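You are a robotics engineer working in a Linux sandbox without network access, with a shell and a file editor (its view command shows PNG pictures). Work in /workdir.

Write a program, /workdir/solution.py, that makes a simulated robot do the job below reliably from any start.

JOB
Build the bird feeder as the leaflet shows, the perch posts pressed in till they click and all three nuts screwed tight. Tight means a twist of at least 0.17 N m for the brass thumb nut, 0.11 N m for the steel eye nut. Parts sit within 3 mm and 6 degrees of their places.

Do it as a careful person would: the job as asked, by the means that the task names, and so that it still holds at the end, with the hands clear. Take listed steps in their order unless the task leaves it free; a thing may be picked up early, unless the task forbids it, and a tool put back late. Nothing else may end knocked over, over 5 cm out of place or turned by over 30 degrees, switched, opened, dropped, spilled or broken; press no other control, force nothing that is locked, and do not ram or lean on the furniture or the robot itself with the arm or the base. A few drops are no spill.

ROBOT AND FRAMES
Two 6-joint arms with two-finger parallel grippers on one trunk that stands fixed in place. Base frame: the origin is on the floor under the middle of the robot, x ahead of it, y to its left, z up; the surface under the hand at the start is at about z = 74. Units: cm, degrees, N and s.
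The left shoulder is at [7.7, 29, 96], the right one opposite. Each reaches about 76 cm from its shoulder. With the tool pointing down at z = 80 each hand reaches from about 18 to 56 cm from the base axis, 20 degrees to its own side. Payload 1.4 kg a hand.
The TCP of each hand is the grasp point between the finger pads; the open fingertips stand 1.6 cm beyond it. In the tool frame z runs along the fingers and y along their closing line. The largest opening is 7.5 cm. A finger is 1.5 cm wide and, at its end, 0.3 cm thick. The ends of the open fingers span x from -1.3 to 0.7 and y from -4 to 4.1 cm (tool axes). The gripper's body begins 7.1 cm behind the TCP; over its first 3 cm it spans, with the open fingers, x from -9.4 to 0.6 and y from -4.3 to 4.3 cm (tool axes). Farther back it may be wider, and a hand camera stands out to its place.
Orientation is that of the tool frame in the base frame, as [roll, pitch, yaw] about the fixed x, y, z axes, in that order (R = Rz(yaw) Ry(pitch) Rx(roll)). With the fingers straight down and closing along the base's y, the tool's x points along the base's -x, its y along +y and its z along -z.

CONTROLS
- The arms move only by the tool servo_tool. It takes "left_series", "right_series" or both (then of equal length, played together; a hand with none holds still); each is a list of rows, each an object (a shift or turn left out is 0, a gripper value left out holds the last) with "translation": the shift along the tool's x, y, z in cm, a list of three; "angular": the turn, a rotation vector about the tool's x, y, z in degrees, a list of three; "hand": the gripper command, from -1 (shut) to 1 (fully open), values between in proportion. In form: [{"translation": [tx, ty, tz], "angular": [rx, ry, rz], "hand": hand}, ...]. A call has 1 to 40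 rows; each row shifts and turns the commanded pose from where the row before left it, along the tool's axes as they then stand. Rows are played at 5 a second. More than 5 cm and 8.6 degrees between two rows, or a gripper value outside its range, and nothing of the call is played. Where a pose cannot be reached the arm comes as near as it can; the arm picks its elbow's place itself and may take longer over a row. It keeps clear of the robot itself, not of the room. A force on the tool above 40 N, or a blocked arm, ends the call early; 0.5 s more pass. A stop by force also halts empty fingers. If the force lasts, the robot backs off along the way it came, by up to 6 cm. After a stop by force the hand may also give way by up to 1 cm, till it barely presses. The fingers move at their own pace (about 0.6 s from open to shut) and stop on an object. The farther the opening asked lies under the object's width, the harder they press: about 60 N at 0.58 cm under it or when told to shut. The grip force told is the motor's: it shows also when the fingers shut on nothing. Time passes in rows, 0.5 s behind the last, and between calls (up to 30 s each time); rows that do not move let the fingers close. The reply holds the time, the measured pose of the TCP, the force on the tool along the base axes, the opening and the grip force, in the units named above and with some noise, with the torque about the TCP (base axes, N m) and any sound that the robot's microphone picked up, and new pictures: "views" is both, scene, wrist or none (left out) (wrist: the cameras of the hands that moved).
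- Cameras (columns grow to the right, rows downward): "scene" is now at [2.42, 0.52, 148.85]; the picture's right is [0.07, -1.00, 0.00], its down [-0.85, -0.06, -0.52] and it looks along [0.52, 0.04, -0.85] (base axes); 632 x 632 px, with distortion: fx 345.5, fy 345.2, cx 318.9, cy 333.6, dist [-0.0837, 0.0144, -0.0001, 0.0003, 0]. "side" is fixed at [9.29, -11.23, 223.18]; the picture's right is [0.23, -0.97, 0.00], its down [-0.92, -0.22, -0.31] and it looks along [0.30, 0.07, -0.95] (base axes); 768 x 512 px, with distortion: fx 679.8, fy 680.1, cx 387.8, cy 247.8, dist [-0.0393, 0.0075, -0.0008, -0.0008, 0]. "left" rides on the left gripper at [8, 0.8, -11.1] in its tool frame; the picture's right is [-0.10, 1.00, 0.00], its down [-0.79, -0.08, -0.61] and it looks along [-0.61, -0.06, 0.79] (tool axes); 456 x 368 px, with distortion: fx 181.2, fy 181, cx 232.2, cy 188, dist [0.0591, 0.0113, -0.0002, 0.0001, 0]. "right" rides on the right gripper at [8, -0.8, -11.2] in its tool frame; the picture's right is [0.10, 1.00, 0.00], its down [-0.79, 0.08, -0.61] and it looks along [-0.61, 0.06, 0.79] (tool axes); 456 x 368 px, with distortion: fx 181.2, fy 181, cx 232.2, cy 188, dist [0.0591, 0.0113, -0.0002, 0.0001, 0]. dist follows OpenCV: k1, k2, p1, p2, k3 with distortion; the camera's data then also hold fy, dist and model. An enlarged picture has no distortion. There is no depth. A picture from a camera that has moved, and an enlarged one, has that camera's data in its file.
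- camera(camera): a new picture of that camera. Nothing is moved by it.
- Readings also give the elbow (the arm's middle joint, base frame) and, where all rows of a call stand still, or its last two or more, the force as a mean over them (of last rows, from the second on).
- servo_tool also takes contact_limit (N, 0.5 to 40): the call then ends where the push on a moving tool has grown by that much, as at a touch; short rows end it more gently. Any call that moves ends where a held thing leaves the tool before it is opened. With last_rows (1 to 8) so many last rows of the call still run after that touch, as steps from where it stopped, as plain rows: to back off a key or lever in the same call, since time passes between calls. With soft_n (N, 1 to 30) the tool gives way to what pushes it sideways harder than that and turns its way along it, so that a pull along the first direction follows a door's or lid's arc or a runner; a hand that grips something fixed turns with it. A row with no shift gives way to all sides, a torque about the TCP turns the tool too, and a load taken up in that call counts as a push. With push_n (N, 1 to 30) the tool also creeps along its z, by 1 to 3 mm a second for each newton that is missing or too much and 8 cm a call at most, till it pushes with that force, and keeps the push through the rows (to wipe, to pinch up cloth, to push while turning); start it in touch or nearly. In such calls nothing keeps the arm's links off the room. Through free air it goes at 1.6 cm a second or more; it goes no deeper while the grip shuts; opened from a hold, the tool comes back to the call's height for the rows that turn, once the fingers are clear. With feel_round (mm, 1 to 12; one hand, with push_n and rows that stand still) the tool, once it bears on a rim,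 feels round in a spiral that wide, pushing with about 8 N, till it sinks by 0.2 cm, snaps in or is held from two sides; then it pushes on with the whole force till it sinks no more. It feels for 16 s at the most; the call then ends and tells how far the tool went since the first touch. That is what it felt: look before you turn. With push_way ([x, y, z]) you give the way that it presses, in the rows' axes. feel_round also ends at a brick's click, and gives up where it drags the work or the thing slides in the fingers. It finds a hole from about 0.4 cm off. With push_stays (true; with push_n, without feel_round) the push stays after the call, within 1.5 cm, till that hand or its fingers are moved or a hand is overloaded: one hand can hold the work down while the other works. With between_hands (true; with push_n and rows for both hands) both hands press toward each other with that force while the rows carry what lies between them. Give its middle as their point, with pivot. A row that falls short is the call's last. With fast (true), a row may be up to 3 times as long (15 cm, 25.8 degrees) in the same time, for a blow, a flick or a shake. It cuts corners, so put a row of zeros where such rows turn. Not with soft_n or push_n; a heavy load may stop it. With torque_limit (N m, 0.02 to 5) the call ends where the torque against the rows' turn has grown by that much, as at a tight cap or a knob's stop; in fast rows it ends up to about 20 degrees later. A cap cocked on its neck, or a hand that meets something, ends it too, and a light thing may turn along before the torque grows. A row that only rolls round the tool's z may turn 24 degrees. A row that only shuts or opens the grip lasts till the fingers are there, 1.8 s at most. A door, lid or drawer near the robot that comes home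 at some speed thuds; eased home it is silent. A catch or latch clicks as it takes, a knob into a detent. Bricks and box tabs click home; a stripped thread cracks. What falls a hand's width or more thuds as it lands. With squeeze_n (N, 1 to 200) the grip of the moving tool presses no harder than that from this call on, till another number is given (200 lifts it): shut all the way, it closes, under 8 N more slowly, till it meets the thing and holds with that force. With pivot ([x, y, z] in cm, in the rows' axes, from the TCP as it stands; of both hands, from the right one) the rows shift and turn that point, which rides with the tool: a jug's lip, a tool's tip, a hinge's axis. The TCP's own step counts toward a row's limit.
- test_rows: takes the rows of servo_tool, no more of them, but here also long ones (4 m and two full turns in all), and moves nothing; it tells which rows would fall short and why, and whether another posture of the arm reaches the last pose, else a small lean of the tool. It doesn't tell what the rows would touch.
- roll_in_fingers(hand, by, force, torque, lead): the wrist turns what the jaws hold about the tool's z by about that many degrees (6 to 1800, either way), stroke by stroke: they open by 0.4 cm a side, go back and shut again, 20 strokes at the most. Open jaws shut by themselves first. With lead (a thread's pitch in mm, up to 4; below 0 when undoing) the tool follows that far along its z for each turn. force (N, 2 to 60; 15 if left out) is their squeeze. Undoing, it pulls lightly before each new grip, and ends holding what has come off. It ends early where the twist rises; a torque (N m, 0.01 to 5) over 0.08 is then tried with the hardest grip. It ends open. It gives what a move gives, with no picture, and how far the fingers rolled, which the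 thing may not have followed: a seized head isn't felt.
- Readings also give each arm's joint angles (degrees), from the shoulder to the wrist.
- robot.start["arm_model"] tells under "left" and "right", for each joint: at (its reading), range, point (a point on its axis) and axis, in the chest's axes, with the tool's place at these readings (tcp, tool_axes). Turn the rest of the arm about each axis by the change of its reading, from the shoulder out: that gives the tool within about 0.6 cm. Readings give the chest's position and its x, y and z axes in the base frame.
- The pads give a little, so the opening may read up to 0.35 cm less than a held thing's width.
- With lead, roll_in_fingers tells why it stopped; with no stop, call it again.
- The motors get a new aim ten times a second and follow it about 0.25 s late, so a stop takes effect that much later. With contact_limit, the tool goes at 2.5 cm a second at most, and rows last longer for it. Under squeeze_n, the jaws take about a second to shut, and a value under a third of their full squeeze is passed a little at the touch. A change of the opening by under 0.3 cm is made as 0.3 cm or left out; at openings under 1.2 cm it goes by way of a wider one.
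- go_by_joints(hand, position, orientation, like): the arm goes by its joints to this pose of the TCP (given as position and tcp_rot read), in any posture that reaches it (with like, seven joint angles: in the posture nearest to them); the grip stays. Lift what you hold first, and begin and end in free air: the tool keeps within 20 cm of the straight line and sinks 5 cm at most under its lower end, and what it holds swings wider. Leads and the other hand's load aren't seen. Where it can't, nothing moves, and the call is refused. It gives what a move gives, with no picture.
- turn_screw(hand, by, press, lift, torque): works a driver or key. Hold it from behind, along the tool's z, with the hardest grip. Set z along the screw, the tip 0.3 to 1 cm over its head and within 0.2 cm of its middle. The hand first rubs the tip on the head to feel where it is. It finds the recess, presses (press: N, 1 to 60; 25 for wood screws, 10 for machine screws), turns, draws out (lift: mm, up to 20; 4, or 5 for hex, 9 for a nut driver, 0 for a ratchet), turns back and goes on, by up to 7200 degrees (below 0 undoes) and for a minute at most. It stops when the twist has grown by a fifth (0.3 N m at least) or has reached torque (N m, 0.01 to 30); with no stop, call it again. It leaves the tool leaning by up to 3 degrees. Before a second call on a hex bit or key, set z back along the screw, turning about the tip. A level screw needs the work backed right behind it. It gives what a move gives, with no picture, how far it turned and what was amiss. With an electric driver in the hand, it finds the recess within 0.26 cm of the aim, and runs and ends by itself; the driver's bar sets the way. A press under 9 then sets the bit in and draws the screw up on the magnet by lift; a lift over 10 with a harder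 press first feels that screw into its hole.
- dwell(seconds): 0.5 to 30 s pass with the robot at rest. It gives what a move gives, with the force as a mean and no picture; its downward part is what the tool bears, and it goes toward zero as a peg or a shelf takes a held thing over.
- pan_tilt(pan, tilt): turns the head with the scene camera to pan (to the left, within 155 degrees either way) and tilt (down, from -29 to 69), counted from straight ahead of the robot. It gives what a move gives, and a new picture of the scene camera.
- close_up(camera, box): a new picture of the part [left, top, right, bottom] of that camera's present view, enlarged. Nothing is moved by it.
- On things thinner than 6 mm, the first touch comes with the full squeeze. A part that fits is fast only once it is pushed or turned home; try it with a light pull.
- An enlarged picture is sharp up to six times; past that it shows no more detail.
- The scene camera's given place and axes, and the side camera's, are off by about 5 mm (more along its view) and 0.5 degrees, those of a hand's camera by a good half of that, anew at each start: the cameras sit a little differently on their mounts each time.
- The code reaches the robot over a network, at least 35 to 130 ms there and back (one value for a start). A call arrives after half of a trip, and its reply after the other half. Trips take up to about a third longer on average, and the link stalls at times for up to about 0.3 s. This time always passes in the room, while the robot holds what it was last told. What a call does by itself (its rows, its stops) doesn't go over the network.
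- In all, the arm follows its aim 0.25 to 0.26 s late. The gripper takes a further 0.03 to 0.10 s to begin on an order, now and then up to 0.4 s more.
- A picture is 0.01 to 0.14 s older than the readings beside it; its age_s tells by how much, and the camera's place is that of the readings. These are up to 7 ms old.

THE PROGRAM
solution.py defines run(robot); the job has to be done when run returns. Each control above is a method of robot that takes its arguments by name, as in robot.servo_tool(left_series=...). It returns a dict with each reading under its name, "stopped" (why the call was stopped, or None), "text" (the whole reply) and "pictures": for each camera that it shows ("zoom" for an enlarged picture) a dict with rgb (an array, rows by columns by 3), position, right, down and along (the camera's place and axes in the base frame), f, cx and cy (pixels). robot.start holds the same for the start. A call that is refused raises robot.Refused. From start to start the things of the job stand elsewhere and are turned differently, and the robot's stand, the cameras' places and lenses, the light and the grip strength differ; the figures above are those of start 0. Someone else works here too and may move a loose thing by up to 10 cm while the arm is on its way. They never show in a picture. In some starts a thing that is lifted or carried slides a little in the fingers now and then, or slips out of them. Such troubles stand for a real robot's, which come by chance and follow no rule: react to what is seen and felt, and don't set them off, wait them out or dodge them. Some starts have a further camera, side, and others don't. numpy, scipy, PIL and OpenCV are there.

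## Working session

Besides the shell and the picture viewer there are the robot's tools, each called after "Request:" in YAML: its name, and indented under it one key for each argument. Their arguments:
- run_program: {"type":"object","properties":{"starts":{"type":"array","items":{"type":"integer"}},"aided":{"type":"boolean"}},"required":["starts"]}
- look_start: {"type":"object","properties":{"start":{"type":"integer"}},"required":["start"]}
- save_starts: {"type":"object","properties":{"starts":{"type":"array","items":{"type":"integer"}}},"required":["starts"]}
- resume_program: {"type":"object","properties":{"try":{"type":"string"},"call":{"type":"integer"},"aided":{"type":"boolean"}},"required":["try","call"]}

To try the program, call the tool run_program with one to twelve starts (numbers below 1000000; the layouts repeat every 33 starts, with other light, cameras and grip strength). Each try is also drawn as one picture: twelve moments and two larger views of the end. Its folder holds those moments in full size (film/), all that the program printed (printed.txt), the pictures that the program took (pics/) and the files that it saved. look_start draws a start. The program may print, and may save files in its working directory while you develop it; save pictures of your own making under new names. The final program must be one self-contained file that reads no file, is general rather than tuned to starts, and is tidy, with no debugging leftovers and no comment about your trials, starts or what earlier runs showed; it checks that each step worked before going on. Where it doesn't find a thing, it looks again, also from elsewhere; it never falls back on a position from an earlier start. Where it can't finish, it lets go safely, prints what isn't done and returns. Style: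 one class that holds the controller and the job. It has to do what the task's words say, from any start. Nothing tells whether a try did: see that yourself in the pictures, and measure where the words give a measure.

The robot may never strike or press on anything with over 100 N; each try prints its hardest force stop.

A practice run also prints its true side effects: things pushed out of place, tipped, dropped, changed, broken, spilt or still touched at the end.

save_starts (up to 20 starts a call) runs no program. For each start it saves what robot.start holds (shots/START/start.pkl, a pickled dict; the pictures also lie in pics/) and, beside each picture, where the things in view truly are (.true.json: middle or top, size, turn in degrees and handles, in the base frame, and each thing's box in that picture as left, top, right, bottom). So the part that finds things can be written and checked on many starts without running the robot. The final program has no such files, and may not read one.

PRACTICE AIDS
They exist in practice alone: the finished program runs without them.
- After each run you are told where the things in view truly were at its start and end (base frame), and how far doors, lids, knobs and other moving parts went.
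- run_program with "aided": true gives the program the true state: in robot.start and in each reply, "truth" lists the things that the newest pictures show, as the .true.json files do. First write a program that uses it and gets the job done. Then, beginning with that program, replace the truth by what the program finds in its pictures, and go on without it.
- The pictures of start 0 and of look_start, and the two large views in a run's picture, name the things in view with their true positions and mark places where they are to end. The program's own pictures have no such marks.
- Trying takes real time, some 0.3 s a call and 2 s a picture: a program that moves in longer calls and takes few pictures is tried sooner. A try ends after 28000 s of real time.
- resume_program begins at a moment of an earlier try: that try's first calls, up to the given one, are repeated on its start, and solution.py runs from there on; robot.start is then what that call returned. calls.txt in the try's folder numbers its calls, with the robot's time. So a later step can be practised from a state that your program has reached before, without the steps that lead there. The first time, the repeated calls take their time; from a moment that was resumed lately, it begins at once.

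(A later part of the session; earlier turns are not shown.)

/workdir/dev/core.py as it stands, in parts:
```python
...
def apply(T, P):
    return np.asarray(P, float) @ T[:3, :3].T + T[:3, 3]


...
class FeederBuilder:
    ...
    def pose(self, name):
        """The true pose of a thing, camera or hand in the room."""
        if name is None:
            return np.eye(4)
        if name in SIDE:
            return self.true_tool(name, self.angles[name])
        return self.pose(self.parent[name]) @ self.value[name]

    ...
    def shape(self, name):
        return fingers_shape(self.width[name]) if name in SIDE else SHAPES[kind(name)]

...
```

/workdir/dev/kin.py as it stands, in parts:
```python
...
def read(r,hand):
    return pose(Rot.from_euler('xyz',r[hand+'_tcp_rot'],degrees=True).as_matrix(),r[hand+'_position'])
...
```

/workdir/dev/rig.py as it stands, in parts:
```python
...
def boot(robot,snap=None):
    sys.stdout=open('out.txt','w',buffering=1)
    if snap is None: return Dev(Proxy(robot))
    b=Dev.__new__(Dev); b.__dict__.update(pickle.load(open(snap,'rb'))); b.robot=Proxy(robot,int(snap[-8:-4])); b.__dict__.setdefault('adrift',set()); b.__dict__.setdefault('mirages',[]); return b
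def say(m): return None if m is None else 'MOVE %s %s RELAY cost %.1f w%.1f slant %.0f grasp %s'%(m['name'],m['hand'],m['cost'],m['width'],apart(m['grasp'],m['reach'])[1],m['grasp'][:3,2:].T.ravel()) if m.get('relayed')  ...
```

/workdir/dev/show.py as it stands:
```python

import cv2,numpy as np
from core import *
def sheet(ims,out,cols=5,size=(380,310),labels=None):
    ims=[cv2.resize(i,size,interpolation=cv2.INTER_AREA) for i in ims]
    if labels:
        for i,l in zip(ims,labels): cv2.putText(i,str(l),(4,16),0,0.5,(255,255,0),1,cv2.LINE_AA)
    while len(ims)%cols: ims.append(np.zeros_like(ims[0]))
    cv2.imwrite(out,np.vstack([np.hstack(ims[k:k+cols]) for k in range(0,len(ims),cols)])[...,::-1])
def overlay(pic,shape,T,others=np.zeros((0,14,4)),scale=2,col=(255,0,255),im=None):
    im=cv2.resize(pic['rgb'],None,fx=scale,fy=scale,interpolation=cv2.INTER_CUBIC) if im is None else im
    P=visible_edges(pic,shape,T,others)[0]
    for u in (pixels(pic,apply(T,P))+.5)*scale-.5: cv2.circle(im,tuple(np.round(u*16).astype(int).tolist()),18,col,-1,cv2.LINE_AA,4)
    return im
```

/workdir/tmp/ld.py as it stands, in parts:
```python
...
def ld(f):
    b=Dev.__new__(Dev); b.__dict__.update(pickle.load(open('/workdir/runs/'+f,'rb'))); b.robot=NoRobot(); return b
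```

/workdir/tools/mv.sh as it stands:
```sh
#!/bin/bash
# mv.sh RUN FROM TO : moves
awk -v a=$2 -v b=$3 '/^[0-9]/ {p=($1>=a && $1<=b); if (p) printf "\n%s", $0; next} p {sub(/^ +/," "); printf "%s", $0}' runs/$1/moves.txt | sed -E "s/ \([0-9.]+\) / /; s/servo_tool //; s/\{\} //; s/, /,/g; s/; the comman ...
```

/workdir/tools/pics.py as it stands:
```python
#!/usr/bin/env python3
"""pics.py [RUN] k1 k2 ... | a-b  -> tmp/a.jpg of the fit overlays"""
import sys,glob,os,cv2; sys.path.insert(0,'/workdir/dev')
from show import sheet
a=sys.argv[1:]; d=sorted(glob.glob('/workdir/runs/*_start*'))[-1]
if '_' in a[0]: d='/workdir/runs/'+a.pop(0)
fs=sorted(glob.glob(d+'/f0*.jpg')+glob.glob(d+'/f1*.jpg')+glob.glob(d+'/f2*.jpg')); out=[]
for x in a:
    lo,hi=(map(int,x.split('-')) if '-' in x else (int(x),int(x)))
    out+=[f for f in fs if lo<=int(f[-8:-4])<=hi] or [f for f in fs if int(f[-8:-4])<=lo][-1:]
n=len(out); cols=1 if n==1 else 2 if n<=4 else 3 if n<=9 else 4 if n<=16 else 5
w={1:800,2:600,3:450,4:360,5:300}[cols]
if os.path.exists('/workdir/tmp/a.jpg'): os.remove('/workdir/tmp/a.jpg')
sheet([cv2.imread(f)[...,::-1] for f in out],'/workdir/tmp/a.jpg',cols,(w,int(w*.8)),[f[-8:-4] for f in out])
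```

```bash
cd /workdir && cat src/30_class.py
```

```text
PARK = np.array([-120.0, 0, 125, 50, 90, 0])
AREA = box((16, 92), (-58, 58), (TABLE, TABLE + 8))
THINGS = ['floor', 'leaflet', 'roof', 'end 1', 'rack', 'end 2', 'pane 1', 'pane 2', 'rail 1', 'rail 2', 'holder', 'wedge',
          'cup 1', 'cup 2', 'post 1', 'post 2', 'post 3', 'post 4', 'thumb 1', 'thumb 2', 'pan 1', 'pan 2', 'bar', 'eye']
SQUEEZE = dict(cup=15, pan=30, post=50, thumb=40, eye=40)
MATES = dict(rail='post', end='rod', pane='end', roof='rod', bar='rod', thumb='rod', eye='bar')
OUT_OF_REACH = 'out of reach'
DEAD_END, NO_WAY = 9, 20    # the costs of a move from which no way on is known, and of one that cannot be made
FASTENED = ('post',) + NUTS
STANDS = dict(end='rack', pane='rack', post='holder')
SLOTS = dict(end=[turn(2, a) @ shift(-10.6, 0, 0.6) for a in (0, 180)], pane=[shift(0, y, 0.6) for y in (2.8, -2.8)],
             post=[shift(x, 0, 0.6) for x in (-6.3, -2.1, 2.1, 6.3)])


class Trouble(Exception):
    """A step did not work."""


class FeederBuilder:
    """The controller of the two arms and the job."""

    def __init__(self, robot):
        self.robot = robot
        self.rng = np.random.default_rng(0)
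        self.reply = robot.start
        self.lens = dict(robot.start['pictures'])
        self.reading = {h: self.tool_reading(h) for h in SIDE}
        self.command = dict(self.reading)
        self.angles = {h: joint_angles(h, self.reading[h]) for h in SIDE}
        self.width = {h: self.reply[h + '_width'] for h in SIDE}
        self.gap = dict(self.width)    # the width to which each hand was last opened
        self.mount = {h: inv(self.reading[h]) @ camera_pose(self.lens[h]) for h in SIDE}
        self.value, self.parent, self.index, self.cov = {}, {}, {}, np.zeros((0, 0))
        self.things, self.table_tone, self.table = [], {}, None
        self.seat, self.fast, self.home = {}, set(), {}    # fitted parts, fastened ones, stands' own places
        self.pinch, self.adrift, self.mirages, self.clicks, self.setbacks = {}, set(), [], 0, 0
        self.start_filter()

    def note(self, *words):
        """A hook for progress reports."""

    # ------------------------------------------------------------ the filter
    # Each entry is a pose relative to its parent (a thing, a hand or the room), except the joints'
    # errors.  A hand's true pose is base * arm(readings + errors) * local, where `local` takes up
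    # what the arm's model leaves unexplained near the present posture.

    def start_filter(self):
        self.enter('scene', camera_pose(self.lens['scene']), spread((0.5, 0.5, 0.9), 0.5))
        for h, s in SIDE.items():
            at_shoulder = adjoint(shift(6, 30 * s, 96))
            self.enter(h + ' base', np.eye(4), at_shoulder @ spread(1.5, 0.7) @ at_shoulder.T)
            self.enter(h + ' joints', np.array([0, 0, -1.0, 0, 0, 0, 0, 0, 0.3, 0.6, 0.9, 0]),
                       np.diag([0.7, 0.8, 1.2, 3.5, 2.5, 2.5, 0.01, 0.06, 0.2, 0.4, 0.8, 0.5]) ** 2)
            self.enter(h + ' local', np.eye(4), spread(0.1, 0.15))
            self.enter(h + ' eye', self.mount[h], spread(0.35, 0.3), h)
            now = self.angles[h]
            self.angles[h] = joint_angles(h, shift(35, 20 * s, 88) @ turn(1, 180))
            tool = self.pose(h)
            self.update(self.rates(h, None)[:3], delta(tool, links(h, self.angles[h])[-1])[:3], 0.7 ** 2 * np.eye(3))
            self.angles[h] = now

    def enter(self, name, value, cov, parent=None):
        """Sets an entry anew, with no tie to the others."""
        if name not in self.index:
            self.index[name] = slice(len(self.cov), len(self.cov) + len(cov))
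            self.cov = np.pad(self.cov, (0, len(cov)))
        i = self.index[name]
        self.cov[i, :] = self.cov[:, i] = 0
        self.cov[i, i] = cov
        self.value[name], self.parent[name] = value, parent

    def attach(self, name, parent):
        """From now on a thing moves with this parent."""
        change = np.eye(len(self.cov))
        change[self.index[name]] = self.rates(name, parent)
        self.cov = change @ self.cov @ change.T
        self.value[name], self.parent[name] = inv(self.pose(parent)) @ self.pose(name), parent

    def loosen(self, name, cov):
        self.cov[self.index[name], self.index[name]] += cov

    def joint_errors(self, hand, q):
        errors = self.value[hand + ' joints']
        return errors[:6] + errors[6:] * joint_loads(hand, links(hand, q))

    def pose(self, name):
        """The true pose of a thing, camera or hand in the room."""
        if name is None:
            return np.eye(4)
        if name in SIDE:
            return self.true_tool(name, self.angles[name])
        return self.pose(self.parent[name]) @ self.value[name]

    def true_tool(self, hand, q):
        return self.value[hand + ' base'] @ links(hand, q + self.joint_errors(hand, q))[-1] @ self.value[hand + ' local']

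    def angles_for(self, hand, T):
        """The joint readings at which the tool truly is at T (one pose, or many with the present sag)."""
        q = joint_angles(hand, inv(self.value[hand + ' base']) @ T @ inv(self.value[hand + ' local']))
        rough = q - self.joint_errors(hand, self.angles[hand])
        return q - self.joint_errors(hand, rough) if q.ndim == 1 else rough

    def twists(self, name):
        A = np.zeros((6, len(self.cov)))
        while name is not None and name not in SIDE:
            A[:, self.index[name]] = adjoint(self.pose(name))
            name = self.parent[name]
        if name is not None:
            q, base = self.angles[name], adjoint(self.value[name + ' base'])
            J = base @ joint_twists(name, links(name, q + self.joint_errors(name, q)))
            A[:, self.index[name + ' base']] = base
            A[:, self.index[name + ' joints']] = np.c_[J, J * joint_loads(name, links(name, q))]
            A[:, self.index[name + ' local']] = adjoint(self.pose(name))
        return A

    def rates(self, name, seen_from):
        """How a thing's pose relative to another changes with the filter's entries."""
        return adjoint(inv(self.pose(name))) @ (self.twists(name) - self.twists(seen_from))

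    def doubt(self, name, seen_from):
        A = self.rates(name, seen_from)
        return A @ self.cov @ A.T

    def update(self, A, miss, noise, rounds=1, relinearise=None):
        before, change = dict(self.value), np.zeros(len(self.cov))
        for k in range(rounds):
            if k:
                A, miss = relinearise()
            gain = np.linalg.solve(A @ self.cov @ A.T + noise, A @ self.cov).T
            change = gain @ (miss + A @ change)
            for name, i in self.index.items():
                self.value[name] = before[name] + change[i] if before[name].ndim == 1 else before[name] @ step(change[i])
        keep = np.eye(len(self.cov)) - gain @ A
        self.cov = keep @ self.cov @ keep.T + gain @ noise @ gain.T

    def measure(self, name, seen_from, T, noise):
        """Tells the filter that a thing's pose relative to another is T."""
        def linearise():
            return self.rates(name, seen_from), delta(inv(self.pose(seen_from)) @ self.pose(name), T)
        A, miss = linearise()
        self.update(A, miss, noise, 3 if np.linalg.norm(miss[3:]) > DEG else 1, linearise)

    def tool_reading(self, hand):
        R = Rotation.from_euler('xyz', self.reply[hand + '_tcp_rot'], degrees=True).as_matrix()
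        return frame(R, self.reply[hand + '_position'])

    def arm_is_at(self, hand, reading):
        """Takes in a new reading; the farther the arm went, the less its local error still holds."""
        q = joint_angles(hand, reading)
        if np.isnan(q).any():
            q = np.delete(self.reply[hand + '_joint angles'], 2)
        went = np.linalg.norm(q - self.angles[hand])
        self.reading[hand], self.angles[hand] = reading, q
        if went > 0.3:
            name, keep = hand + ' local', np.exp(-0.01 - went / 120 - (went / 60) ** 2)
            i = self.index[name]
            self.cov[i, :] *= keep
            self.cov[:, i] *= keep
            self.loosen(name, (1 - keep ** 2) * spread(0.1, 0.15))
            self.value[name] = step(keep * delta(np.eye(4), self.value[name]))

    # ------------------------------------------------------------ looking

    def eye(self, camera):
        return camera if camera == 'scene' else camera + ' eye'

    def shape(self, name):
        return fingers_shape(self.width[name]) if name in SIDE else SHAPES[kind(name)]

    def zoom(self, camera, points, margin=1.0):
        """An enlarged picture of some points of the room, or None if they are out of view."""
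        lens = self.lens[camera]
        size = np.array(lens['rgb'].shape[1::-1])
        P = apply(inv(self.pose(self.eye(camera))), points)
        P = P[P[:, 2] > 2]
        if not len(P):
            return None
        uv = pixels(lens, P)
        pad = margin * lens['f'] / P[:, 2].min()
        low, high = np.clip(uv.min(0) - pad, 0, size), np.clip(uv.max(0) + pad, 0, size)
        if (high - low).min() < 4:
            return None
        half = np.maximum((high - low) / 2, size / 12)
        middle = np.clip((low + high) / 2, half, size - half)
        corners = [int(round(v)) for v in np.r_[middle - half, middle + half]]
        picture = self.ask('close_up', camera=camera, box=corners)['pictures']['zoom']
        picture['camera'] = camera
        if camera in SIDE:
            self.arm_is_at(camera, camera_pose(picture) @ inv(self.mount[camera]))
        return picture

    def in_view(self, picture):
        """The things that may show in a picture, with their poses in its camera's frame."""
        view, size = inv(self.pose(self.eye(picture['camera']))), np.array(picture['rgb'].shape[1::-1])
        poses = {n: view @ self.pose(n) for n in self.things}
        corners = {n: pixels(picture, apply(T, self.shape(n)['corners'])) for n, T in poses.items()}
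        return {n: poses[n] for n, uv in corners.items() if (uv.max(0) > 0).all() and (uv.min(0) < size).all()}

    def screens(self, picture, *names):
        """The solids, in the camera's frame, that may hide some things in a picture."""
        camera = picture['camera']
        view = inv(self.pose(self.eye(camera)))
        solids = [moved_solids(T, self.shape(n)['solids'], 0.12 * (n in self.seat)) for n, T in self.in_view(picture).items() if n not in names]
        for h in SIDE:
            if h not in names:
                solids.append(moved_solids(view @ self.pose(h), gripper_solids(self.width[h]), 0.1 if h == camera else 0.5))
            if h != camera:
                solids.append(moved_solids(view, self.arm_solids(h)))
        return np.concatenate(solids + [moved_solids(view, PLATE_SOLID)])

    def arm_solids(self, hand):
        F = self.true_links(hand)
        return np.array([moved_solids(F[link], solid, 0.25) for link, _, solid in ARM_PIECES[hand]])

    def true_links(self, hand):
        q = self.angles[hand]
        return [self.value[hand + ' base'] @ F for F in links(hand, q + self.joint_errors(hand, q))[:-1]] + [self.pose(hand)]

    def fit(self, picture, name, T=None, extra=0.0):
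        """Fits a thing near where it is expected, or near the pose T; `extra` widens the search."""
        eye, shape = self.eye(picture['camera']), self.shape(name)
        if T is None:
            T, cov = self.pose(name), self.doubt(name, eye)
        else:
            A = adjoint(inv(T)) @ self.twists(eye)
            cov = A @ self.cov @ A.T
        T, cov, screens = inv(self.pose(eye)) @ T, 2 * cov + spread(0.03, 0.1) + extra, self.screens(picture, name)
        if kind(name) == 'pane' and name in self.things and (self.carrier(name) or self.guide(name) is not None) and not self.edge_on(picture, name):
            tinted = fit_pose(glass_in(picture, self.table_tone[picture['camera']]), shape, T, cov, screens, self.rng)
            found = refine_pose(picture, shape, tinted['pose'], T, cov, screens, (2, 1))
            found['score'] = tinted['score'] * bool(found['score'])
        else:
            found = fit_pose(picture, shape, T, cov, screens, self.rng)
        found['moved'] = np.linalg.norm(apply(found['pose'], shape['middle']) - apply(T, shape['middle']))
        found['colour'] = found['part'] = 0.0
        if found['score']:
            found['part'] = found['count'] / len(visible_edges(endless(picture), shape, found['pose'], NOTHING)[0])
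            inside = sample(tones(picture), found['inside'][None])[0] - self.table_tone[picture['camera']]
            found['colour'] = likeness(inside, shape['colour']).mean() if shape['colour'] else 1.0
        return found

    def edge_on(self, picture, name):
        """Whether a picture shows a pane so narrow that it tells nothing about its place within its own plane."""
        return kind(name) == 'pane' and abs(unit((inv(self.pose(name)) @ self.pose(self.eye(picture['camera'])))[:3, 3] - 4 * UP)[1]) < 0.2

    def accept(self, picture, name, found, flaws=0.0):
        info, pull = found['info'].copy(), found['pull'].copy()
        if kind(name) in ROUND:
            info[5, :] = info[:, 5] = pull[5] = 0
        noise = np.linalg.inv(info + np.linalg.inv(spread(20, 90)))
        flaws += spread((0.5, 0.01, 0.5), (0.03, 5, 0.03)) if self.edge_on(picture, name) else spread(0.01, 0.03)
        self.measure(name, self.eye(picture['camera']), found['pose'] @ step(noise @ pull), noise + flaws)

    # ------------------------------------------------------------ moving

    def ask(self, tool, **arguments):
        try:
            reply = getattr(self.robot, tool)(**arguments)
        except self.robot.Refused as refusal:
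            raise Trouble(f'the robot refused a call: {refusal}') from refusal
        self.clicks += any(said.startswith('heard') and 'snap' in said for said in reply['text'].splitlines())
        return reply

    def call(self, tool, **arguments):
        self.reply = self.ask(tool, **arguments)
        for h in SIDE:
            if h + '_position' in self.reply:
                self.arm_is_at(h, self.tool_reading(h))
                self.width[h] = self.reply[h + '_width']
        return self.reply

    def play(self, ways, opening=None, **options):
        """Plays commanded poses, a list for each hand; gives why it stopped, or None."""
        count = max(len(way) for way in ways.values())
        for first in range(0, count, 40):
            series, lines = {}, {}
            for h, way in ways.items():
                lines[h] = [self.command[h]] + (list(way) + [way[-1]] * count)[first:min(first + 40, count)]
                series[h + '_series'] = rows(lines[h][0], lines[h][1:])
                if opening is not None:
                    series[h + '_series'][0]['hand'] = float(np.clip(opening / 3.75 - 1, -1, 1))
                    self.gap[h] = opening or self.gap[h]
            reply = self.call('servo_tool', **series, **options)
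            trouble = reply['stopped'] or (OUT_OF_REACH in reply['text'] and OUT_OF_REACH)
            for h, line in lines.items():
                if not trouble:
                    self.command[h] = line[-1]
                elif 'lies on the row' in reply['text']:
                    self.command[h] = nearest_on(line, self.reading[h])
                else:
                    self.command[h] = self.reading[h]
            self.adrift.update(ways if trouble else ())
            for h in filter(self.held, ways):
                if 'left the tool' in str(trouble) or self.width[h] < min(0.4 * self.pinch[h], 0.5):
                    self.forget(self.held(h))
                    raise Trouble('a part slipped out of the fingers')
            if trouble:
                return trouble
        return None

    def held(self, hand):
        return next((n for n in self.things if self.parent[n] == hand), None)

    def carrier(self, name):
        """The hand that a thing moves with, or None."""
        return name if name is None or name in SIDE else self.carrier(self.parent[name])

    def joint_way(self, hand, waypoints, length=4.7, angle=8.2):
        """Commanded poses through some sets of joint readings, as few as the rows' limits allow, slowing down at the end."""
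        last, q = self.command[hand], joint_angles(hand, self.command[hand])
        q = self.angles[hand] if np.isnan(q).any() else q
        dense = []
        for goal in waypoints:
            dense += list(np.linspace(q, goal, 2 + int(3 * np.abs(goal - q).max()))[1:])
            q = goal
        poses, way, at = links(hand, np.array(dense))[-1], [], 0
        for k, (T, following) in enumerate(zip(poses[:-1], poses[1:])):
            turned = np.arccos(np.clip((np.sum(last[:3, :3] * following[:3, :3]) - 1) / 2, -1, 1)) / DEG
            if max(np.linalg.norm(following[:3, 3] - last[:3, 3]) / length, turned / angle, (k - at) / 30) > min(1, 0.2 + (len(poses) - k) / 50):
                way.append(T)
                last, at = T, k
        return way + [poses[-1]]

    def commanded(self, hand, T):
        q = self.angles_for(hand, T)
        if not q[2] > min(STRETCHED - 3, self.angles[hand][2] - 1):
            raise Trouble(f'the {hand} arm is too short for a pose')
        return links(hand, q)[-1]

    def glide(self, hand, T, length=3.0, angle=6.0, **options):
        """Takes the tool straight to the true pose T."""
        return self.play({hand: straight(self.command[hand], self.commanded(hand, T), length, angle)}, **options)
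```

```bash
cd /workdir && sed -i "s/b.__dict__.setdefault('mirages',\[\]);/b.__dict__.setdefault('mirages',[]); b.__dict__.setdefault('gap',dict(b.width));/" dev/rig.py && cat tmp/ld.py; cat tools/seg.sh; ls runs/044_start45 | grep -v "^f0" | head -80; grep -n "rake\|SETBACK\|pressed\|hunted" runs/044_start45/out.txt | cut -c1-230
```

```text
import sys,pickle,time; sys.path.insert(0,'/workdir/dev')
from rig import *
class NoRobot:
    n=0;t=0
def ld(f):
    b=Dev.__new__(Dev); b.__dict__.update(pickle.load(open('/workdir/runs/'+f,'rb'))); b.robot=NoRobot(); return b
#!/bin/bash
# seg.sh RUN FROMCALL TOCALL [f] : compact log; f = with fits
awk -v a=$2 -v b=$3 -v f=$4 '{ if ($1 ~ /^#[0-9]+$/) n=substr($1,2)+0; else if ($1=="SNAP") n=$2+0; if (n<a || n>b) next;
 if ($1 ~ /^\[/) { if (f!="") { nm=$3; k=4; if ($4 !~ /^s[0-9]/) {nm=nm $4; k=5}; printf "%s%s:%s/%s/%s/%s ", $1, substr($2,1,1), nm, substr($k,2), substr($(k+3),6), substr($NF,4) } }
 else if ($1=="off") printf " %s", substr($0,7); else printf "\n%s ", $0 }' runs/$1/out.txt | sed 's/  */ /g' | cut -c1-${W:-200}
echo
calls.txt
film
film.png
hunt546.jpg
hunt547.jpg
hunt551.jpg
hunt552.jpg
hunt555.jpg
hunt556.jpg
hunt560.jpg
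hunt561.jpg
hunt565.jpg
hunt566.jpg
hunt739.jpg
hunt740.jpg
hunt744.jpg
hunt745.jpg
hunt748.jpg
hunt749.jpg
hunt753.jpg
hunt754.jpg
hunt758.jpg
hunt759.jpg
moves.txt
out.txt
pics
printed.txt
snap0042.pkl
snap0176.pkl
snap0227.pkl
snap0316.pkl
snap0361.pkl
snap0390.pkl
snap0404.pkl
snap0431.pkl
snap0447.pkl
snap0459.pkl
snap0470.pkl
snap0514.pkl
snap0533.pkl
snap0645.pkl
snap0715.pkl
snap0761.pkl
snap0774.pkl
snap0785.pkl
solution.py
survey32.jpg
survey470.jpg
survey479.jpg
survey543.jpg
survey611.jpg
survey640.jpg
survey657.jpg
survey685.jpg
survey711.jpg
survey727.jpg
survey736.jpg
survey772.jpg
survey783.jpg
413:#459 616s SETBACK post 2 sits badly in the fingers [('install', 2961), ('carry_out', 2351), ('deliver', 2357)]
438:#470 626s SETBACK post 2 sits badly in the fingers [('install', 2946), ('deliver', 2357)]
537:hunted; missing ['post 4']
538:hunted; missing ['post 4']
541:hunted; missing ['post 4']
542:hunted; missing ['post 4']
545:hunted; missing ['post 4']
546:hunted; missing ['post 4']
548:hunted; missing ['post 4']
549:hunted; missing ['post 4']
553:hunted; missing []
554:hunted; missing []
572:#588 804s rake post 4 right 9.755036478902369 [-5.61  2.14  0.  ] 62.500000000000014
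576:#595 818s pressed [ 0.22 -0.03 -0.13] [2.4, -0.4, -0.4]
577:#596 819s pressed [ 0.33 -0.04 -0.29] [-3.9, 0.7, 2.2]
578:#597 820s pressed [ 0.46 -0.15 -0.27] [0.8, -0.2, 2.6]
579:#598 822s pressed [ 0.49 -0.2  -0.39] [-2.1, 0.3, 2.3]
580:#599 823s pressed [ 0.61 -0.17 -0.45] [-2.0, 0.8, 3.0]
581:#600 827s raked None [2.3, -1.2, -0.9]
608:#612 836s rake post 4 right 10.692012860241917 [-5.65  2.01  0.  ] 65.0
612:#622 862s pressed [ 0.16 -0.03  0.03] [-1.4, 0.4, 1.0]
613:#623 863s pressed [ 0.13 -0.07 -0.2 ] [-1.9, -0.3, 1.2]
614:#624 864s pressed [ 0.22 -0.05 -0.36] [-3.6, 0.7, 1.7]
615:#625 865s pressed [ 0.33 -0.1  -0.37] [-2.4, 0.6, 2.3]
616:#626 866s pressed [ 0.49 -0.1  -0.37] [2.5, -0.6, 1.6]
617:#627 870s raked None [3.5, -1.3, -2.5]
648:#645 900s SETBACK post 4 is not where it was [('install', 2961), ('carry_out', 2348), ('pick', 2233), ('close_on', 2206), ('make_sure', 2188)]
676:#658 909s rake post 4 right 10.948631229891857 [-5.89 -1.13  0.  ] 65.0
680:#669 938s pressed [ 0.08 -0.05 -0.09] [-2.4, -0.1, 0.9]
681:#670 938s pressed [ 0.2  -0.03 -0.06] [2.4, -0.5, 0.9]
682:#671 940s pressed [ 0.32 -0.01 -0.17] [3.0, -0.9, 0.7]
683:#672 940s pressed [ 0.4  -0.06 -0.32] [-5.1, -0.7, 2.6]
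684:#673 942s pressed [ 0.47 -0.01 -0.38] [-5.1, -1.0, 4.2]
685:#674 945s raked None [2.8, 0.1, -0.4]
712:#686 955s rake post 4 right 11.732411751766605 [-5.88 -1.2   0.  ] 65.0
716:#695 978s pressed [0.05 0.05 0.12] [-3.6, 0.2, 1.3]
717:#696 979s pressed [ 0.11  0.04 -0.04] [0.6, -0.7, 0.2]
718:#697 980s pressed [ 0.17  0.08 -0.13] [-3.4, 0.4, 1.2]
719:#698 981s pressed [ 0.24  0.06 -0.29] [-2.1, -1.0, 2.1]
720:#699 982s pressed [ 0.34  0.03 -0.32] [-3.3, 0.1, 1.5]
721:#700 986s raked None [1.9, 0.7, -1.5]
751:#715 1010s SETBACK post 4 is not where it was [('install', 2961), ('carry_out', 2348), ('pick', 2233), ('close_on', 2206), ('make_sure', 2188)]
801:hunted; missing ['post 4']
802:hunted; missing ['post 4']
805:hunted; missing ['post 4']
806:hunted; missing ['post 4']
809:hunted; missing ['post 4']
810:hunted; missing ['post 4']
812:hunted; missing ['post 4']
813:hunted; missing ['post 4']
817:hunted; missing []
818:hunted; missing []
822:#761 1074s SETBACK post 4 cannot be brought to its place [('install', 2964)]
851:#774 1119s SETBACK post 4 cannot be brought to its place [('install', 2964)]
880:#785 1119s SETBACK post 4 cannot be brought to its place [('install', 2964)]
906:    elif w[0]=='setback': print('#%d %.0fs SETBACK'%(s.robot.n,s.robot.t),w[1],[(f.name,f.lineno) for f in traceback.extract_tb(w[1].__traceback__)[1:]] if isinstance(w[1],Trouble) else traceback.format_exc()); s.bad=getattr(s
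```

```bash
cd /workdir && W=250 tools/seg.sh 044_start45 447 470; W=250 tools/seg.sh 044_start45 566 660 f | head -70; tail -30 runs/044_start45/printed.txt | cut -c1-250
```

```text
SNAP 447 ('fasten', ('post 1',)) t=588 wall 983 cpu 67 {'servo_tool': 633, 'pan_tilt': 3, 'close_up': 256} 
#447 588s MOVE post 2 right fit cost 7.6 w1.6 tilt 40 slant 45 to [50.9 0. 75.03] grasp at [0. 0.99 2.9 ] 
#456 613s before closing [-0.02 -0.07 0.04 0. -0.01 -0. ] [-2.7, 0.6, 1.2] 
#457 615s closed 1.45 1.59 
#459 616s in hand [-0.2 0. 0.76 0.44 -7.8 0.29] 
#459 616s SETBACK post 2 sits badly in the fingers [('install', 2961), ('carry_out', 2351), ('deliver', 2357)] 
SNAP 459 setback t=616 wall 1019 cpu 73 {'servo_tool': 656, 'pan_tilt': 3, 'close_up': 260} 
#460 618s carry post 2 zmax 89 
missing ['post 4'] 
#470 626s SETBACK post 2 sits badly in the fingers [('install', 2946), ('deliver', 2357)] 
SNAP 470 setback t=626 wall 1048 cpu 77 {'servo_tool': 669, 'pan_tilt': 3, 'close_up': 273} 
missing ['post 4'] 


#566 748s None [336]s:rack/0.70/0.03/0 [337]s:rack/0.70/0.03/0 
#568 748s drag rack [0. 6. 0.] ('end 2', 'right', np.float64(1.1076971510450764)) [338]r:ALL/0.51/0.27/5 [339]r:end2/0.71/0.08/2 [340]r:end2/0.77/0.13/3 [341]r:end2/0.77/0.15/6 
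#578 795s before closing [ 0.1 0.09 0.02 -0. 0.01 -0. ] [2.6, 0.0, 0.0] 
#579 796s closed 1.77 1.79 [342]s:rack/0.63/1.45/10 
#581 798s dragged [ 68.34 -20.32 73.91] -89.84762778904594 [-0.1, -3.7, 1.2] [343]s:rack/0.74/0.51/2 
#583 800s dragged [ 67.89 -15.47 73.91] -89.81630329312783 [-4.7, -2.6, 1.4] [344]s:rack/0.73/0.01/0 
#587 804s None [345]s:rack/0.73/0.00/0 
#588 804s rake post 4 right 9.755036478902369 [-5.61 2.14 0. ] 62.500000000000014 [346]r:ALL/0.66/1.04/14 [347]r:post4/0.69/0.14/2 [348]r:post4/0.68/0.04/0 
#595 818s pressed [ 0.22 -0.03 -0.13] [2.4, -0.4, -0.4] 
#596 819s pressed [ 0.33 -0.04 -0.29] [-3.9, 0.7, 2.2] 
#597 820s pressed [ 0.46 -0.15 -0.27] [0.8, -0.2, 2.6] 
#598 822s pressed [ 0.49 -0.2 -0.39] [-2.1, 0.3, 2.3] 
#599 823s pressed [ 0.61 -0.17 -0.45] [-2.0, 0.8, 3.0] 
#600 827s raked None [2.3, -1.2, -0.9] [349]s:floor/0.81/0.01/0 [350]s:roof/0.79/0.03/0 [351]s:end1/0.62/0.10/6 [352]s:rack/0.73/0.03/1 [353]s:end2/0.68/0.07/4 [354]s:pane1/0.85/0.13/11 [355]s:pane2/0.89/0.10/8 [356]s:rail1/0.83/0.01/0 [357]s:rail2/0
missing [] 
#611 836s None [372]s:rack/0.74/0.03/1 
#612 836s rake post 4 right 10.692012860241917 [-5.65 2.01 0. ] 65.0 [373]r:ALL/0.66/0.69/13 [374]r:post4/0.70/0.16/1 [375]r:post4/0.70/0.24/7 
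#622 862s pressed [ 0.16 -0.03 0.03] [-1.4, 0.4, 1.0] 
#623 863s pressed [ 0.13 -0.07 -0.2 ] [-1.9, -0.3, 1.2] 
#624 864s pressed [ 0.22 -0.05 -0.36] [-3.6, 0.7, 1.7] 
#625 865s pressed [ 0.33 -0.1 -0.37] [-2.4, 0.6, 2.3] 
#626 866s pressed [ 0.49 -0.1 -0.37] [2.5, -0.6, 1.6] 
#627 870s raked None [3.5, -1.3, -2.5] [376]s:floor/0.81/0.01/0 [377]s:roof/0.79/0.02/0 [378]s:end1/0.62/0.06/2 [379]s:rack/0.74/0.02/0 [380]s:end2/0.69/0.06/2 [381]s:pane1/0.85/0.09/6 [382]s:pane2/0.89/0.08/4 [383]s:rail1/0.82/0.01/0 [384]s:rail2/0.
missing [] 
#640 882s MOVE post 4 right table cost 6.4 w1.6 tilt 50 slant 0 to [ 40.3 -18.55 74.8 ] grasp at [0. 0.83 2.78] [400]r:ALL/0.23/0.76/5 [401]r:ALL/0.24/1.29/2 [402]r:post4/0.11/3.46/19 [403]s:post4/0.02/0.08/0 
#645 900s SETBACK post 4 is not where it was [('install', 2961), ('carry_out', 2348), ('pick', 2233), ('close_on', 2206), ('make_sure', 2188)] 
SNAP 645 setback t=900 wall 1528 cpu 188 {'servo_tool': 874, 'pan_tilt': 3, 'close_up': 390} [404]s:floor/0.81/0.01/0 [405]s:roof/0.79/0.02/0 [406]s:end1/0.62/0.03/1 [407]s:rack/0.75/0.03/0 [408]s:end2/0.69/0.05/2 [409]s:pane1/0.86/0.07/4 [410]s:pane
#657 909s confirm post 4 [0.74 0.53 0.71 0.52] needs 0.35 colour 0.87 part 1.00 
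missing [] 
#657 909s None [426]s:rack/0.76/0.02/0 
#658 909s rake post 4 right 10.948631229891857 [-5.89 -1.13 0. ] 65.0 [427]r:ALL/0.71/0.83/11 [428]r:post4/0.69/0.07/1 [429]r:post4/0.70/0.12/2 
```

View /workdir/runs/044_start45/survey32.jpg

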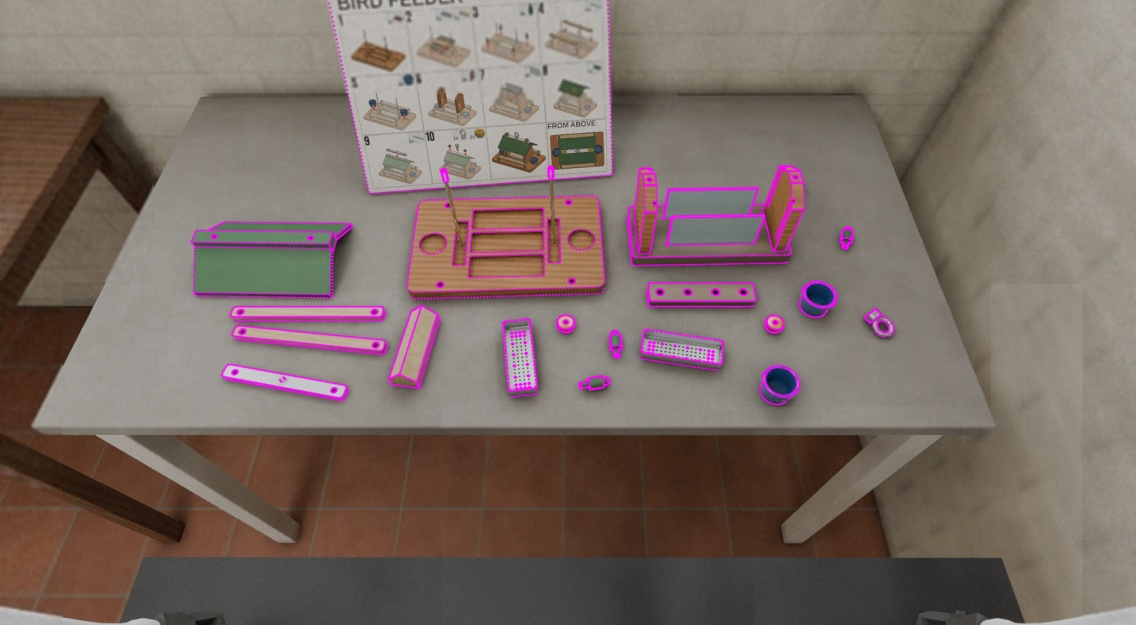

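```bash
cd /workdir && tools/mv.sh 044_start45 588 602 | cut -c1-200; python3 tools/pics.py 044_start45 346-348 373-375 400-403 427-429; tail -45 runs/044_start45/printed.txt | grep -i "post" | cut -c1-300
```

```text
589 813.9 rows[15] r p[76.45,-38.55,80.79] F[0.1,-0.5,-0.2] M[0.02,0.03,-0.01] w0.0 f17.2 lag r 0.12 0.44
592 815.3 rows[1] r p[77.54,-39.51,78.3] F[3.3,-1.5,-1.7] M[-0.02,0.06,0.0] w0.0 f17.2 lag r 0.09 0.26
594 816.9 rows[4] r p[78.1,-39.6,77.75] F[-3.9,0.8,0.4] M[0.0,-0.01,-0.02] w0.0 f16.6 lag r 0.14 0.26
595 818.1 rows[3] r p[78.16,-39.58,77.65] F[2.4,-0.4,-0.4] M[-0.01,0.05,-0.05] w0.0 f16.9 lag r 0.12 0.25
596 819.3 rows[3] r p[78.26,-39.59,77.5] F[-3.9,0.7,2.2] M[-0.01,0.01,0.01] w0.0 f16.8 lag r 0.29 0.50
597 820.5 rows[3] r p[78.39,-39.69,77.52] F[0.8,-0.2,2.6] M[0.02,-0.05,-0.01] w0.0 f16.7 lag r 0.64 1.19
598 821.8 rows[3] r p[78.41,-39.74,77.4] F[-2.1,0.3,2.3] M[0.01,-0.03,0.01] w0.0 f17.2 lag r 0.82 1.55
599 823.0 rows[3] r p[78.53,-39.71,77.35] F[-2.0,0.8,3.0] M[0.04,-0.02,-0.01] w0.0 f17.5 lag r 1.09 2.04
600 826.8 rows[16] r p[72.48,-37.47,76.18] F[2.3,-1.2,-0.9] M[0.02,-0.01,0.02] w0.0 f16.8 lag r 0.31 0.22
601 828.2 rows[4] r p[72.35,-37.4,79.15] F[3.1,-0.3,-1.7] M[-0.03,-0.03,-0.02] w0.0 f16.9 lag r 0.33 0.07
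602 836.3 rows[32] r p[-5.55,-50.15,89.02] F[-0.8,-1.9,0.3] M[0.02,0.0,0.01] w0.0 f17.0 lag r 0.11 0.59
```

View /workdir/tmp/a.jpg

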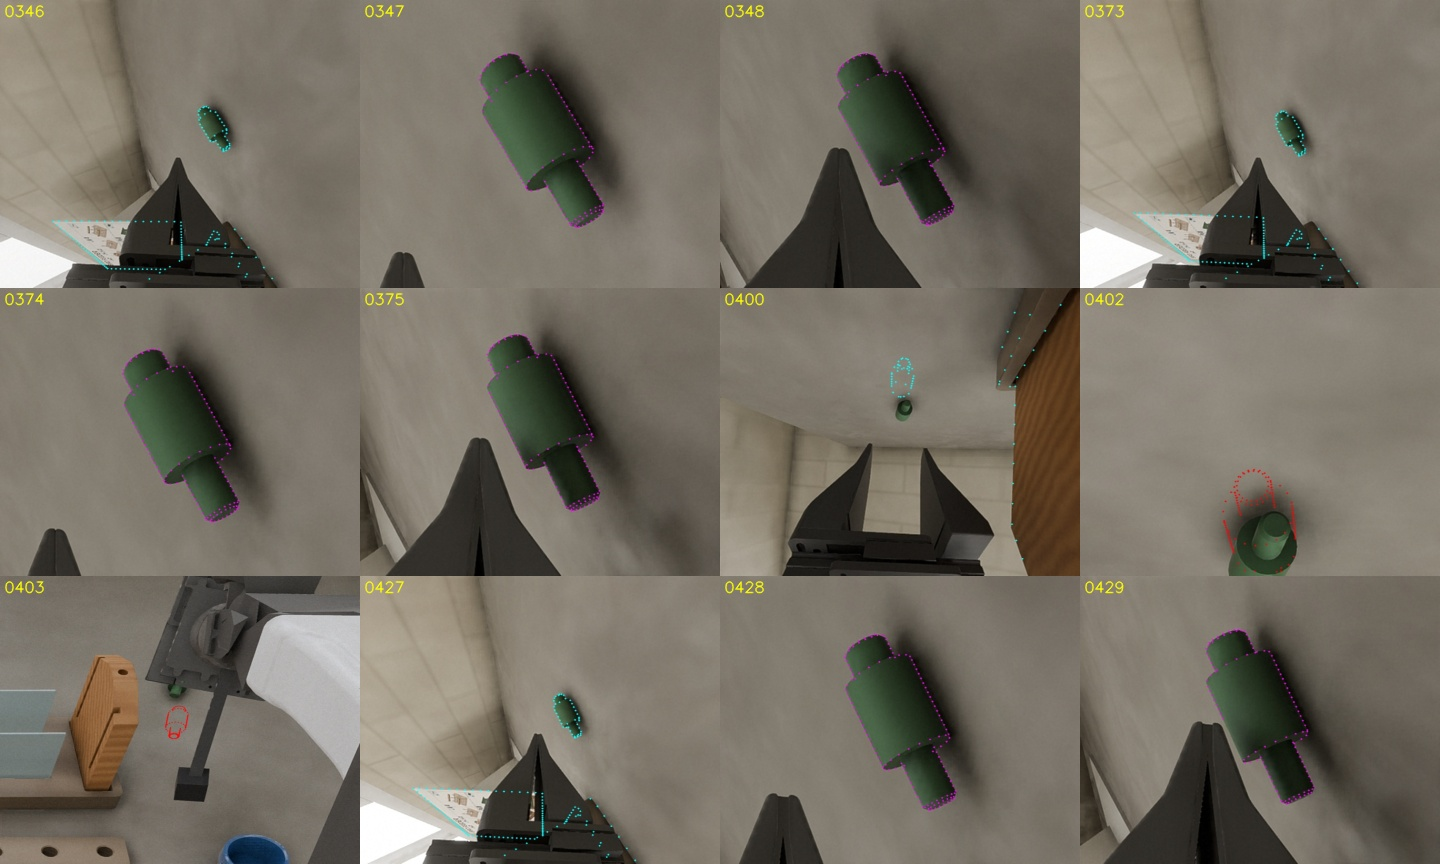

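```bash
cd /workdir && ls -d runs/*_start12 runs/*_start45; for r in runs/0[34]*_start*; do if [ -f $r/out.txt ] && grep -q " rake " $r/out.txt; then echo $r; grep " rake \|raked" $r/out.txt | cut -c1-120; fi; done 2>/dev/null | tail -70; ls shots | head -50; ls shots/12 shots/12/pics 2>/dev/null
```

```text
runs/032_start12
runs/034_start12
runs/035_start12
runs/036_start12
runs/038_start12
runs/039_start12
runs/044_start45
#672 861s raked None [2.5, -0.9, -1.3]
#694 875s rake post 4 right 3.393972259588056 [-5.91 -1.02  0.  ] 56.0
#702 897s raked None [2.8, 0.0, -1.7]
#714 906s rake post 4 right 4.230471732495435 [-5.9  -1.11  0.  ] 63.0
#722 930s raked None [4.0, -0.5, -1.3]
#754 974s rake post 4 right 5.781335709102566 [-5.85 -1.33  0.  ] 70.0
#762 988s raked None [2.7, 0.1, -1.8]
#774 996s rake post 4 right 5.797651803543605 [-5.85 -1.33  0.  ] 70.0
#783 1024s raked None [4.0, -0.5, -2.9]
runs/036_start16
#82 80s rake wedge right 0.5063564289333464 [-5.9  -1.11  0.  ] 20.99999999999997
#91 134s raked None [1.7, 2.9, 1.1]
#103 141s rake wedge left 0.45171636740080756 [-5.85 -1.32  0.  ] 13.999999999999972
#128 197s rake wedge right 0.19575135245357456 [-5.91 -1.01  0.  ] 14.000000000000028
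#137 251s raked None [4.4, -0.3, 3.6]
#149 258s rake wedge right 0.4226671955021326 [-5.89 -1.15  0.  ] 13.999999999999972
#158 308s raked None [2.7, 0.0, 2.7]
#170 315s rake wedge right 0.24488594277628162 [-5.9  -1.07  0.  ] 14.0
#180 367s raked None [4.1, -0.4, 5.1]
#192 375s rake wedge left 0.14621090276791845 [-3.95  4.52  0.  ] 0.0
#201 424s raked None [2.3, -1.1, 0.4]
#213 431s rake wedge left 0.10010769734888988 [-5.7   1.86  0.  ] 7.000000000000028
#222 481s raked None [3.8, 0.7, 4.9]
runs/036_start5
#424 547s rake post 2 left 0.002632480273039082 [-0.31 -5.99  0.  ] 0.0
#431 560s raked None [-1.0, 1.0, 1.3]
#442 567s rake post 2 left 0.04770462949553931 [-0.3  -5.99  0.  ] 6.999999999999972
#450 588s raked None [-3.9, 2.0, 0.8]
#461 597s rake post 2 left 0.004830827176659709 [-0.36 -5.99  0.  ] 8.537736562175269e-07
#468 617s raked None [-1.4, 4.0, 0.1]
runs/039_start1
#62 44s rake wedge left 5.017314447749383 [ 5.79 -1.57  0.  ] 32.0
#94 102s raked None [-2.5, 0.3, 1.7]
runs/039_start12
#80 68s rake post 4 right 11.780816310826596 [-5.93 -0.93  0.  ] 57.499999999999986
#92 88s raked None [4.4, -0.5, -3.0]
runs/039_start5
#86 128s rake eye right 9.434883264705608 [-1.91 -5.69  0.  ] 54.999999999999986
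#99 148s raked None [3.8, 1.7, 1.9]
#111 158s rake eye right 9.163281268929758 [-4.37 -4.11  0.  ] 42.5
#123 190s raked None [1.9, 0.6, 1.8]
runs/039_start6
#44 37s rake eye right 9.106323628706388 [-1.28 -5.86  0.  ] 45.0
#53 66s raked None [2.6, 0.5, -0.1]
#65 76s rake eye right 10.81244580217713 [-0.34  5.99  0.  ] 42.5
#74 101s raked None [-4.5, -2.7, 1.7]
runs/041_start54
#903 1060s rake roof left 2.459898071802776 [-5.98 -0.48  0.  ] 24.00000000000003
#921 1085s rake roof left 4.386075725009688 [-6.   -0.18  0.  ] 32.0
#932 1106s raked None [2.7, 0.1, -0.6]
#943 1116s rake roof left 4.485190204197455 [-6.   -0.11  0.  ] 42.5
#955 1141s raked None [-0.5, -0.3, 2.5]
runs/044_start34
#61 52s rake wedge left 7.486609253069033 [ 5.84 -1.37  0.  ] 54.999999999999986
#95 116s rake wedge left 4.059379675791968 [5.75 1.72 0.  ] 45.0
#108 165s raked None [-1.4, 0.4, 3.6]
runs/044_start38
#616 830s rake eye right 9.906128404424791 [-5.94  0.88  0.  ] 54.999999999999986
#629 850s raked None [3.2, 0.1, 0.8]
#1280 1617s rake eye right 7.663867836831915 [-4.12 -4.36  0.  ] 45.0
#1290 1647s raked None [-1.9, 0.9, 1.8]
runs/044_start45
#588 804s rake post 4 right 9.755036478902369 [-5.61  2.14  0.  ] 62.500000000000014
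#600 827s raked None [2.3, -1.2, -0.9]
#612 836s rake post 4 right 10.692012860241917 [-5.65  2.01  0.  ] 65.0
#627 870s raked None [3.5, -1.3, -2.5]
#658 909s rake post 4 right 10.948631229891857 [-5.89 -1.13  0.  ] 65.0
#674 945s raked None [2.8, 0.1, -0.4]
#686 955s rake post 4 right 11.732411751766605 [-5.88 -1.2   0.  ] 65.0
#700 986s raked None [1.9, 0.7, -1.5]
0
1
10
11
12
13
14
15
16
17
18
19
2
3
4
5
6
7
8
9
shots/12:
pics
start.pkl

shots/12/pics:
000_left.json
000_left.png
000_left.true.json
000_right.json
000_right.png
000_right.true.json
000_scene.json
000_scene.png
000_scene.true.json
000_side.json
000_side.png
000_side.true.json
```

```bash
cd /workdir && W=220 tools/seg.sh 039_start12 30 140 | head -50; grep -n "post" runs/039_start12/printed.txt | cut -c1-250 | head; grep -n "post" runs/044_start45/printed.txt | cut -c1-250 | head; python3 - <<'EOF'
exec(open('/workdir/tmp/ld.py').read())
import glob
for r in ('039_start12','044_start45'):
    fs=sorted(glob.glob('/workdir/runs/%s/snap*.pkl'%r))
    for f in fs:
        b=ld(f[14:])
        if 'post 4' in b.things and not b.parent['post 4']: print(r,f[-8:],apply(b.pose('post 4'),b.shape('post 4')['middle']),b.pose('post 4')[:3,2], b.value['right base'][:3,3], apply(b.value['right base'],(6,-30,96)))
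EOF
```

```text
#30 5s confirm pan 2 [0.33 0.75 0.74] needs 0.48 colour 0.88 part 1.00 
#31 5s confirm bar [0.82] needs 0.36 colour 0.98 part 1.00 
#32 5s confirm eye [0.67 0.67] needs 0.42 colour 0.93 part 1.00 
missing ['post 4'] 
SNAP 42 ('learn_hands', ()) t=33 wall 71 cpu 10 {'servo_tool': 17, 'pan_tilt': 2, 'close_up': 40} 
missing ['post 4'] 
hunted; missing ['post 4'] 
hunted; missing ['post 4'] 
#59 48s confirm post 4 [0.72] needs 0.36 colour 0.85 part 1.00 
hunted; missing [] 
hunted; missing [] 
SNAP 60 ('hunt', (['post 4'],)) t=48 wall 102 cpu 15 {'servo_tool': 27, 'pan_tilt': 2, 'close_up': 55} 
SNAP 60 found t=48 wall 102 cpu 15 {'servo_tool': 27, 'pan_tilt': 2, 'close_up': 55} 
HARD [(20, 'post 4', array([ 80.2, -39.5])), (np.float64(4.2), 'roof', array([63.4, 46.9])), (np.float64(2.0), 'post 2', array([ 69.1, -45.3])), (np.float64(1.5), 'bar', array([41.3, 40.1]))] 
STATE post 4 [ 80.2 -39.5 74.8] [-0.95 0.31 0. ] 20 
#61 48s drag rack [0. 3. 0.] ('end 2', 'right', np.float64(0.9425655010556419)) 
#70 60s before closing [-0.04 -0.02 -0.04 0. 0. -0. ] [1.2, 0.1, -0.2] 
#71 62s closed 1.77 1.79 
#73 63s dragged [ 67.97 -20.76 73.96] -89.8133558408827 [-4.6, -0.8, 0.3] 
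#75 65s dragged [ 67.96 -18.67 73.94] -89.58492621116204 [-4.4, -2.2, 0.5] 
STATE post 4 [ 80.1 -39.4 74.8] [-0.95 0.31 0. ] 12.327172154852867 
#80 68s rake post 4 right 11.780816310826596 [-5.93 -0.93 0. ] 57.499999999999986 
#87 80s pressed [ 0.24 0.02 -0.16] [-3.9, -0.2, 0.8] 
#88 81s pressed [ 0.4 0.05 -0.15] [3.4, -1.5, 0.8] 
#89 82s pressed [ 0.46 0.01 -0.3 ] [-4.7, 0.3, 3.4] 
#90 83s pressed [ 0.57 -0.02 -0.31] [1.4, -1.1, 2.4] 
#91 84s pressed [ 0.68 -0.03 -0.35] [-2.8, 0.6, 2.6] 
#92 88s raked None [4.4, -0.5, -3.0] 
missing [] 
STATE post 4 [ 69.2 -45.3 74.8] [-0.94 0.34 0.01] 2.0486803883477833 
#112 112s before closing [ 0.05 0.02 0.12 -0. -0. 0. ] [-0.5, -0.3, -0.6] 
#113 113s closed 0.65 0.79 
#115 115s in hand [-0.02 0.01 0.11 0.03 -0.61 0.11] 
#115 115s carry post 4 zmax 84 
#122 124s put [-0.01 0.64 -0.53 0.05 -0. -0.01] [-0.7, 0.7, 6.8] 
SNAP 126 ('job', ('post 4',)) t=127 wall 217 cpu 32 {'servo_tool': 93, 'pan_tilt': 2, 'close_up': 84} 
Mon Dec 28 05:59:04 2026 

039_start12 0060.pkl [ 78.23 -38.85  74.78] [-0.95  0.31  0.  ] [ 0.37 -1.11  0.38] [  5.67 -30.46  96.63]
039_start12 0126.pkl [ 39.03 -11.12  76.03] [0.01 0.   1.  ] [ 0.17 -1.06  0.  ] [  5.59 -30.59  96.18]
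044_start45 0761.pkl [ 81.27 -30.67  74.78] [-0.93  0.36  0.  ] [ 0.83 -0.45 -0.02] [  5.77 -30.26  96.11]
044_start45 0774.pkl [ 81.27 -30.66  74.78] [-0.93  0.36  0.  ] [ 0.83 -0.45 -0.02] [  5.77 -30.25  96.11]
044_start45 0785.pkl [ 81.26 -30.66  74.78] [-0.93  0.36  0.  ] [ 0.82 -0.44 -0.01] [  5.76 -30.24  96.11]
```

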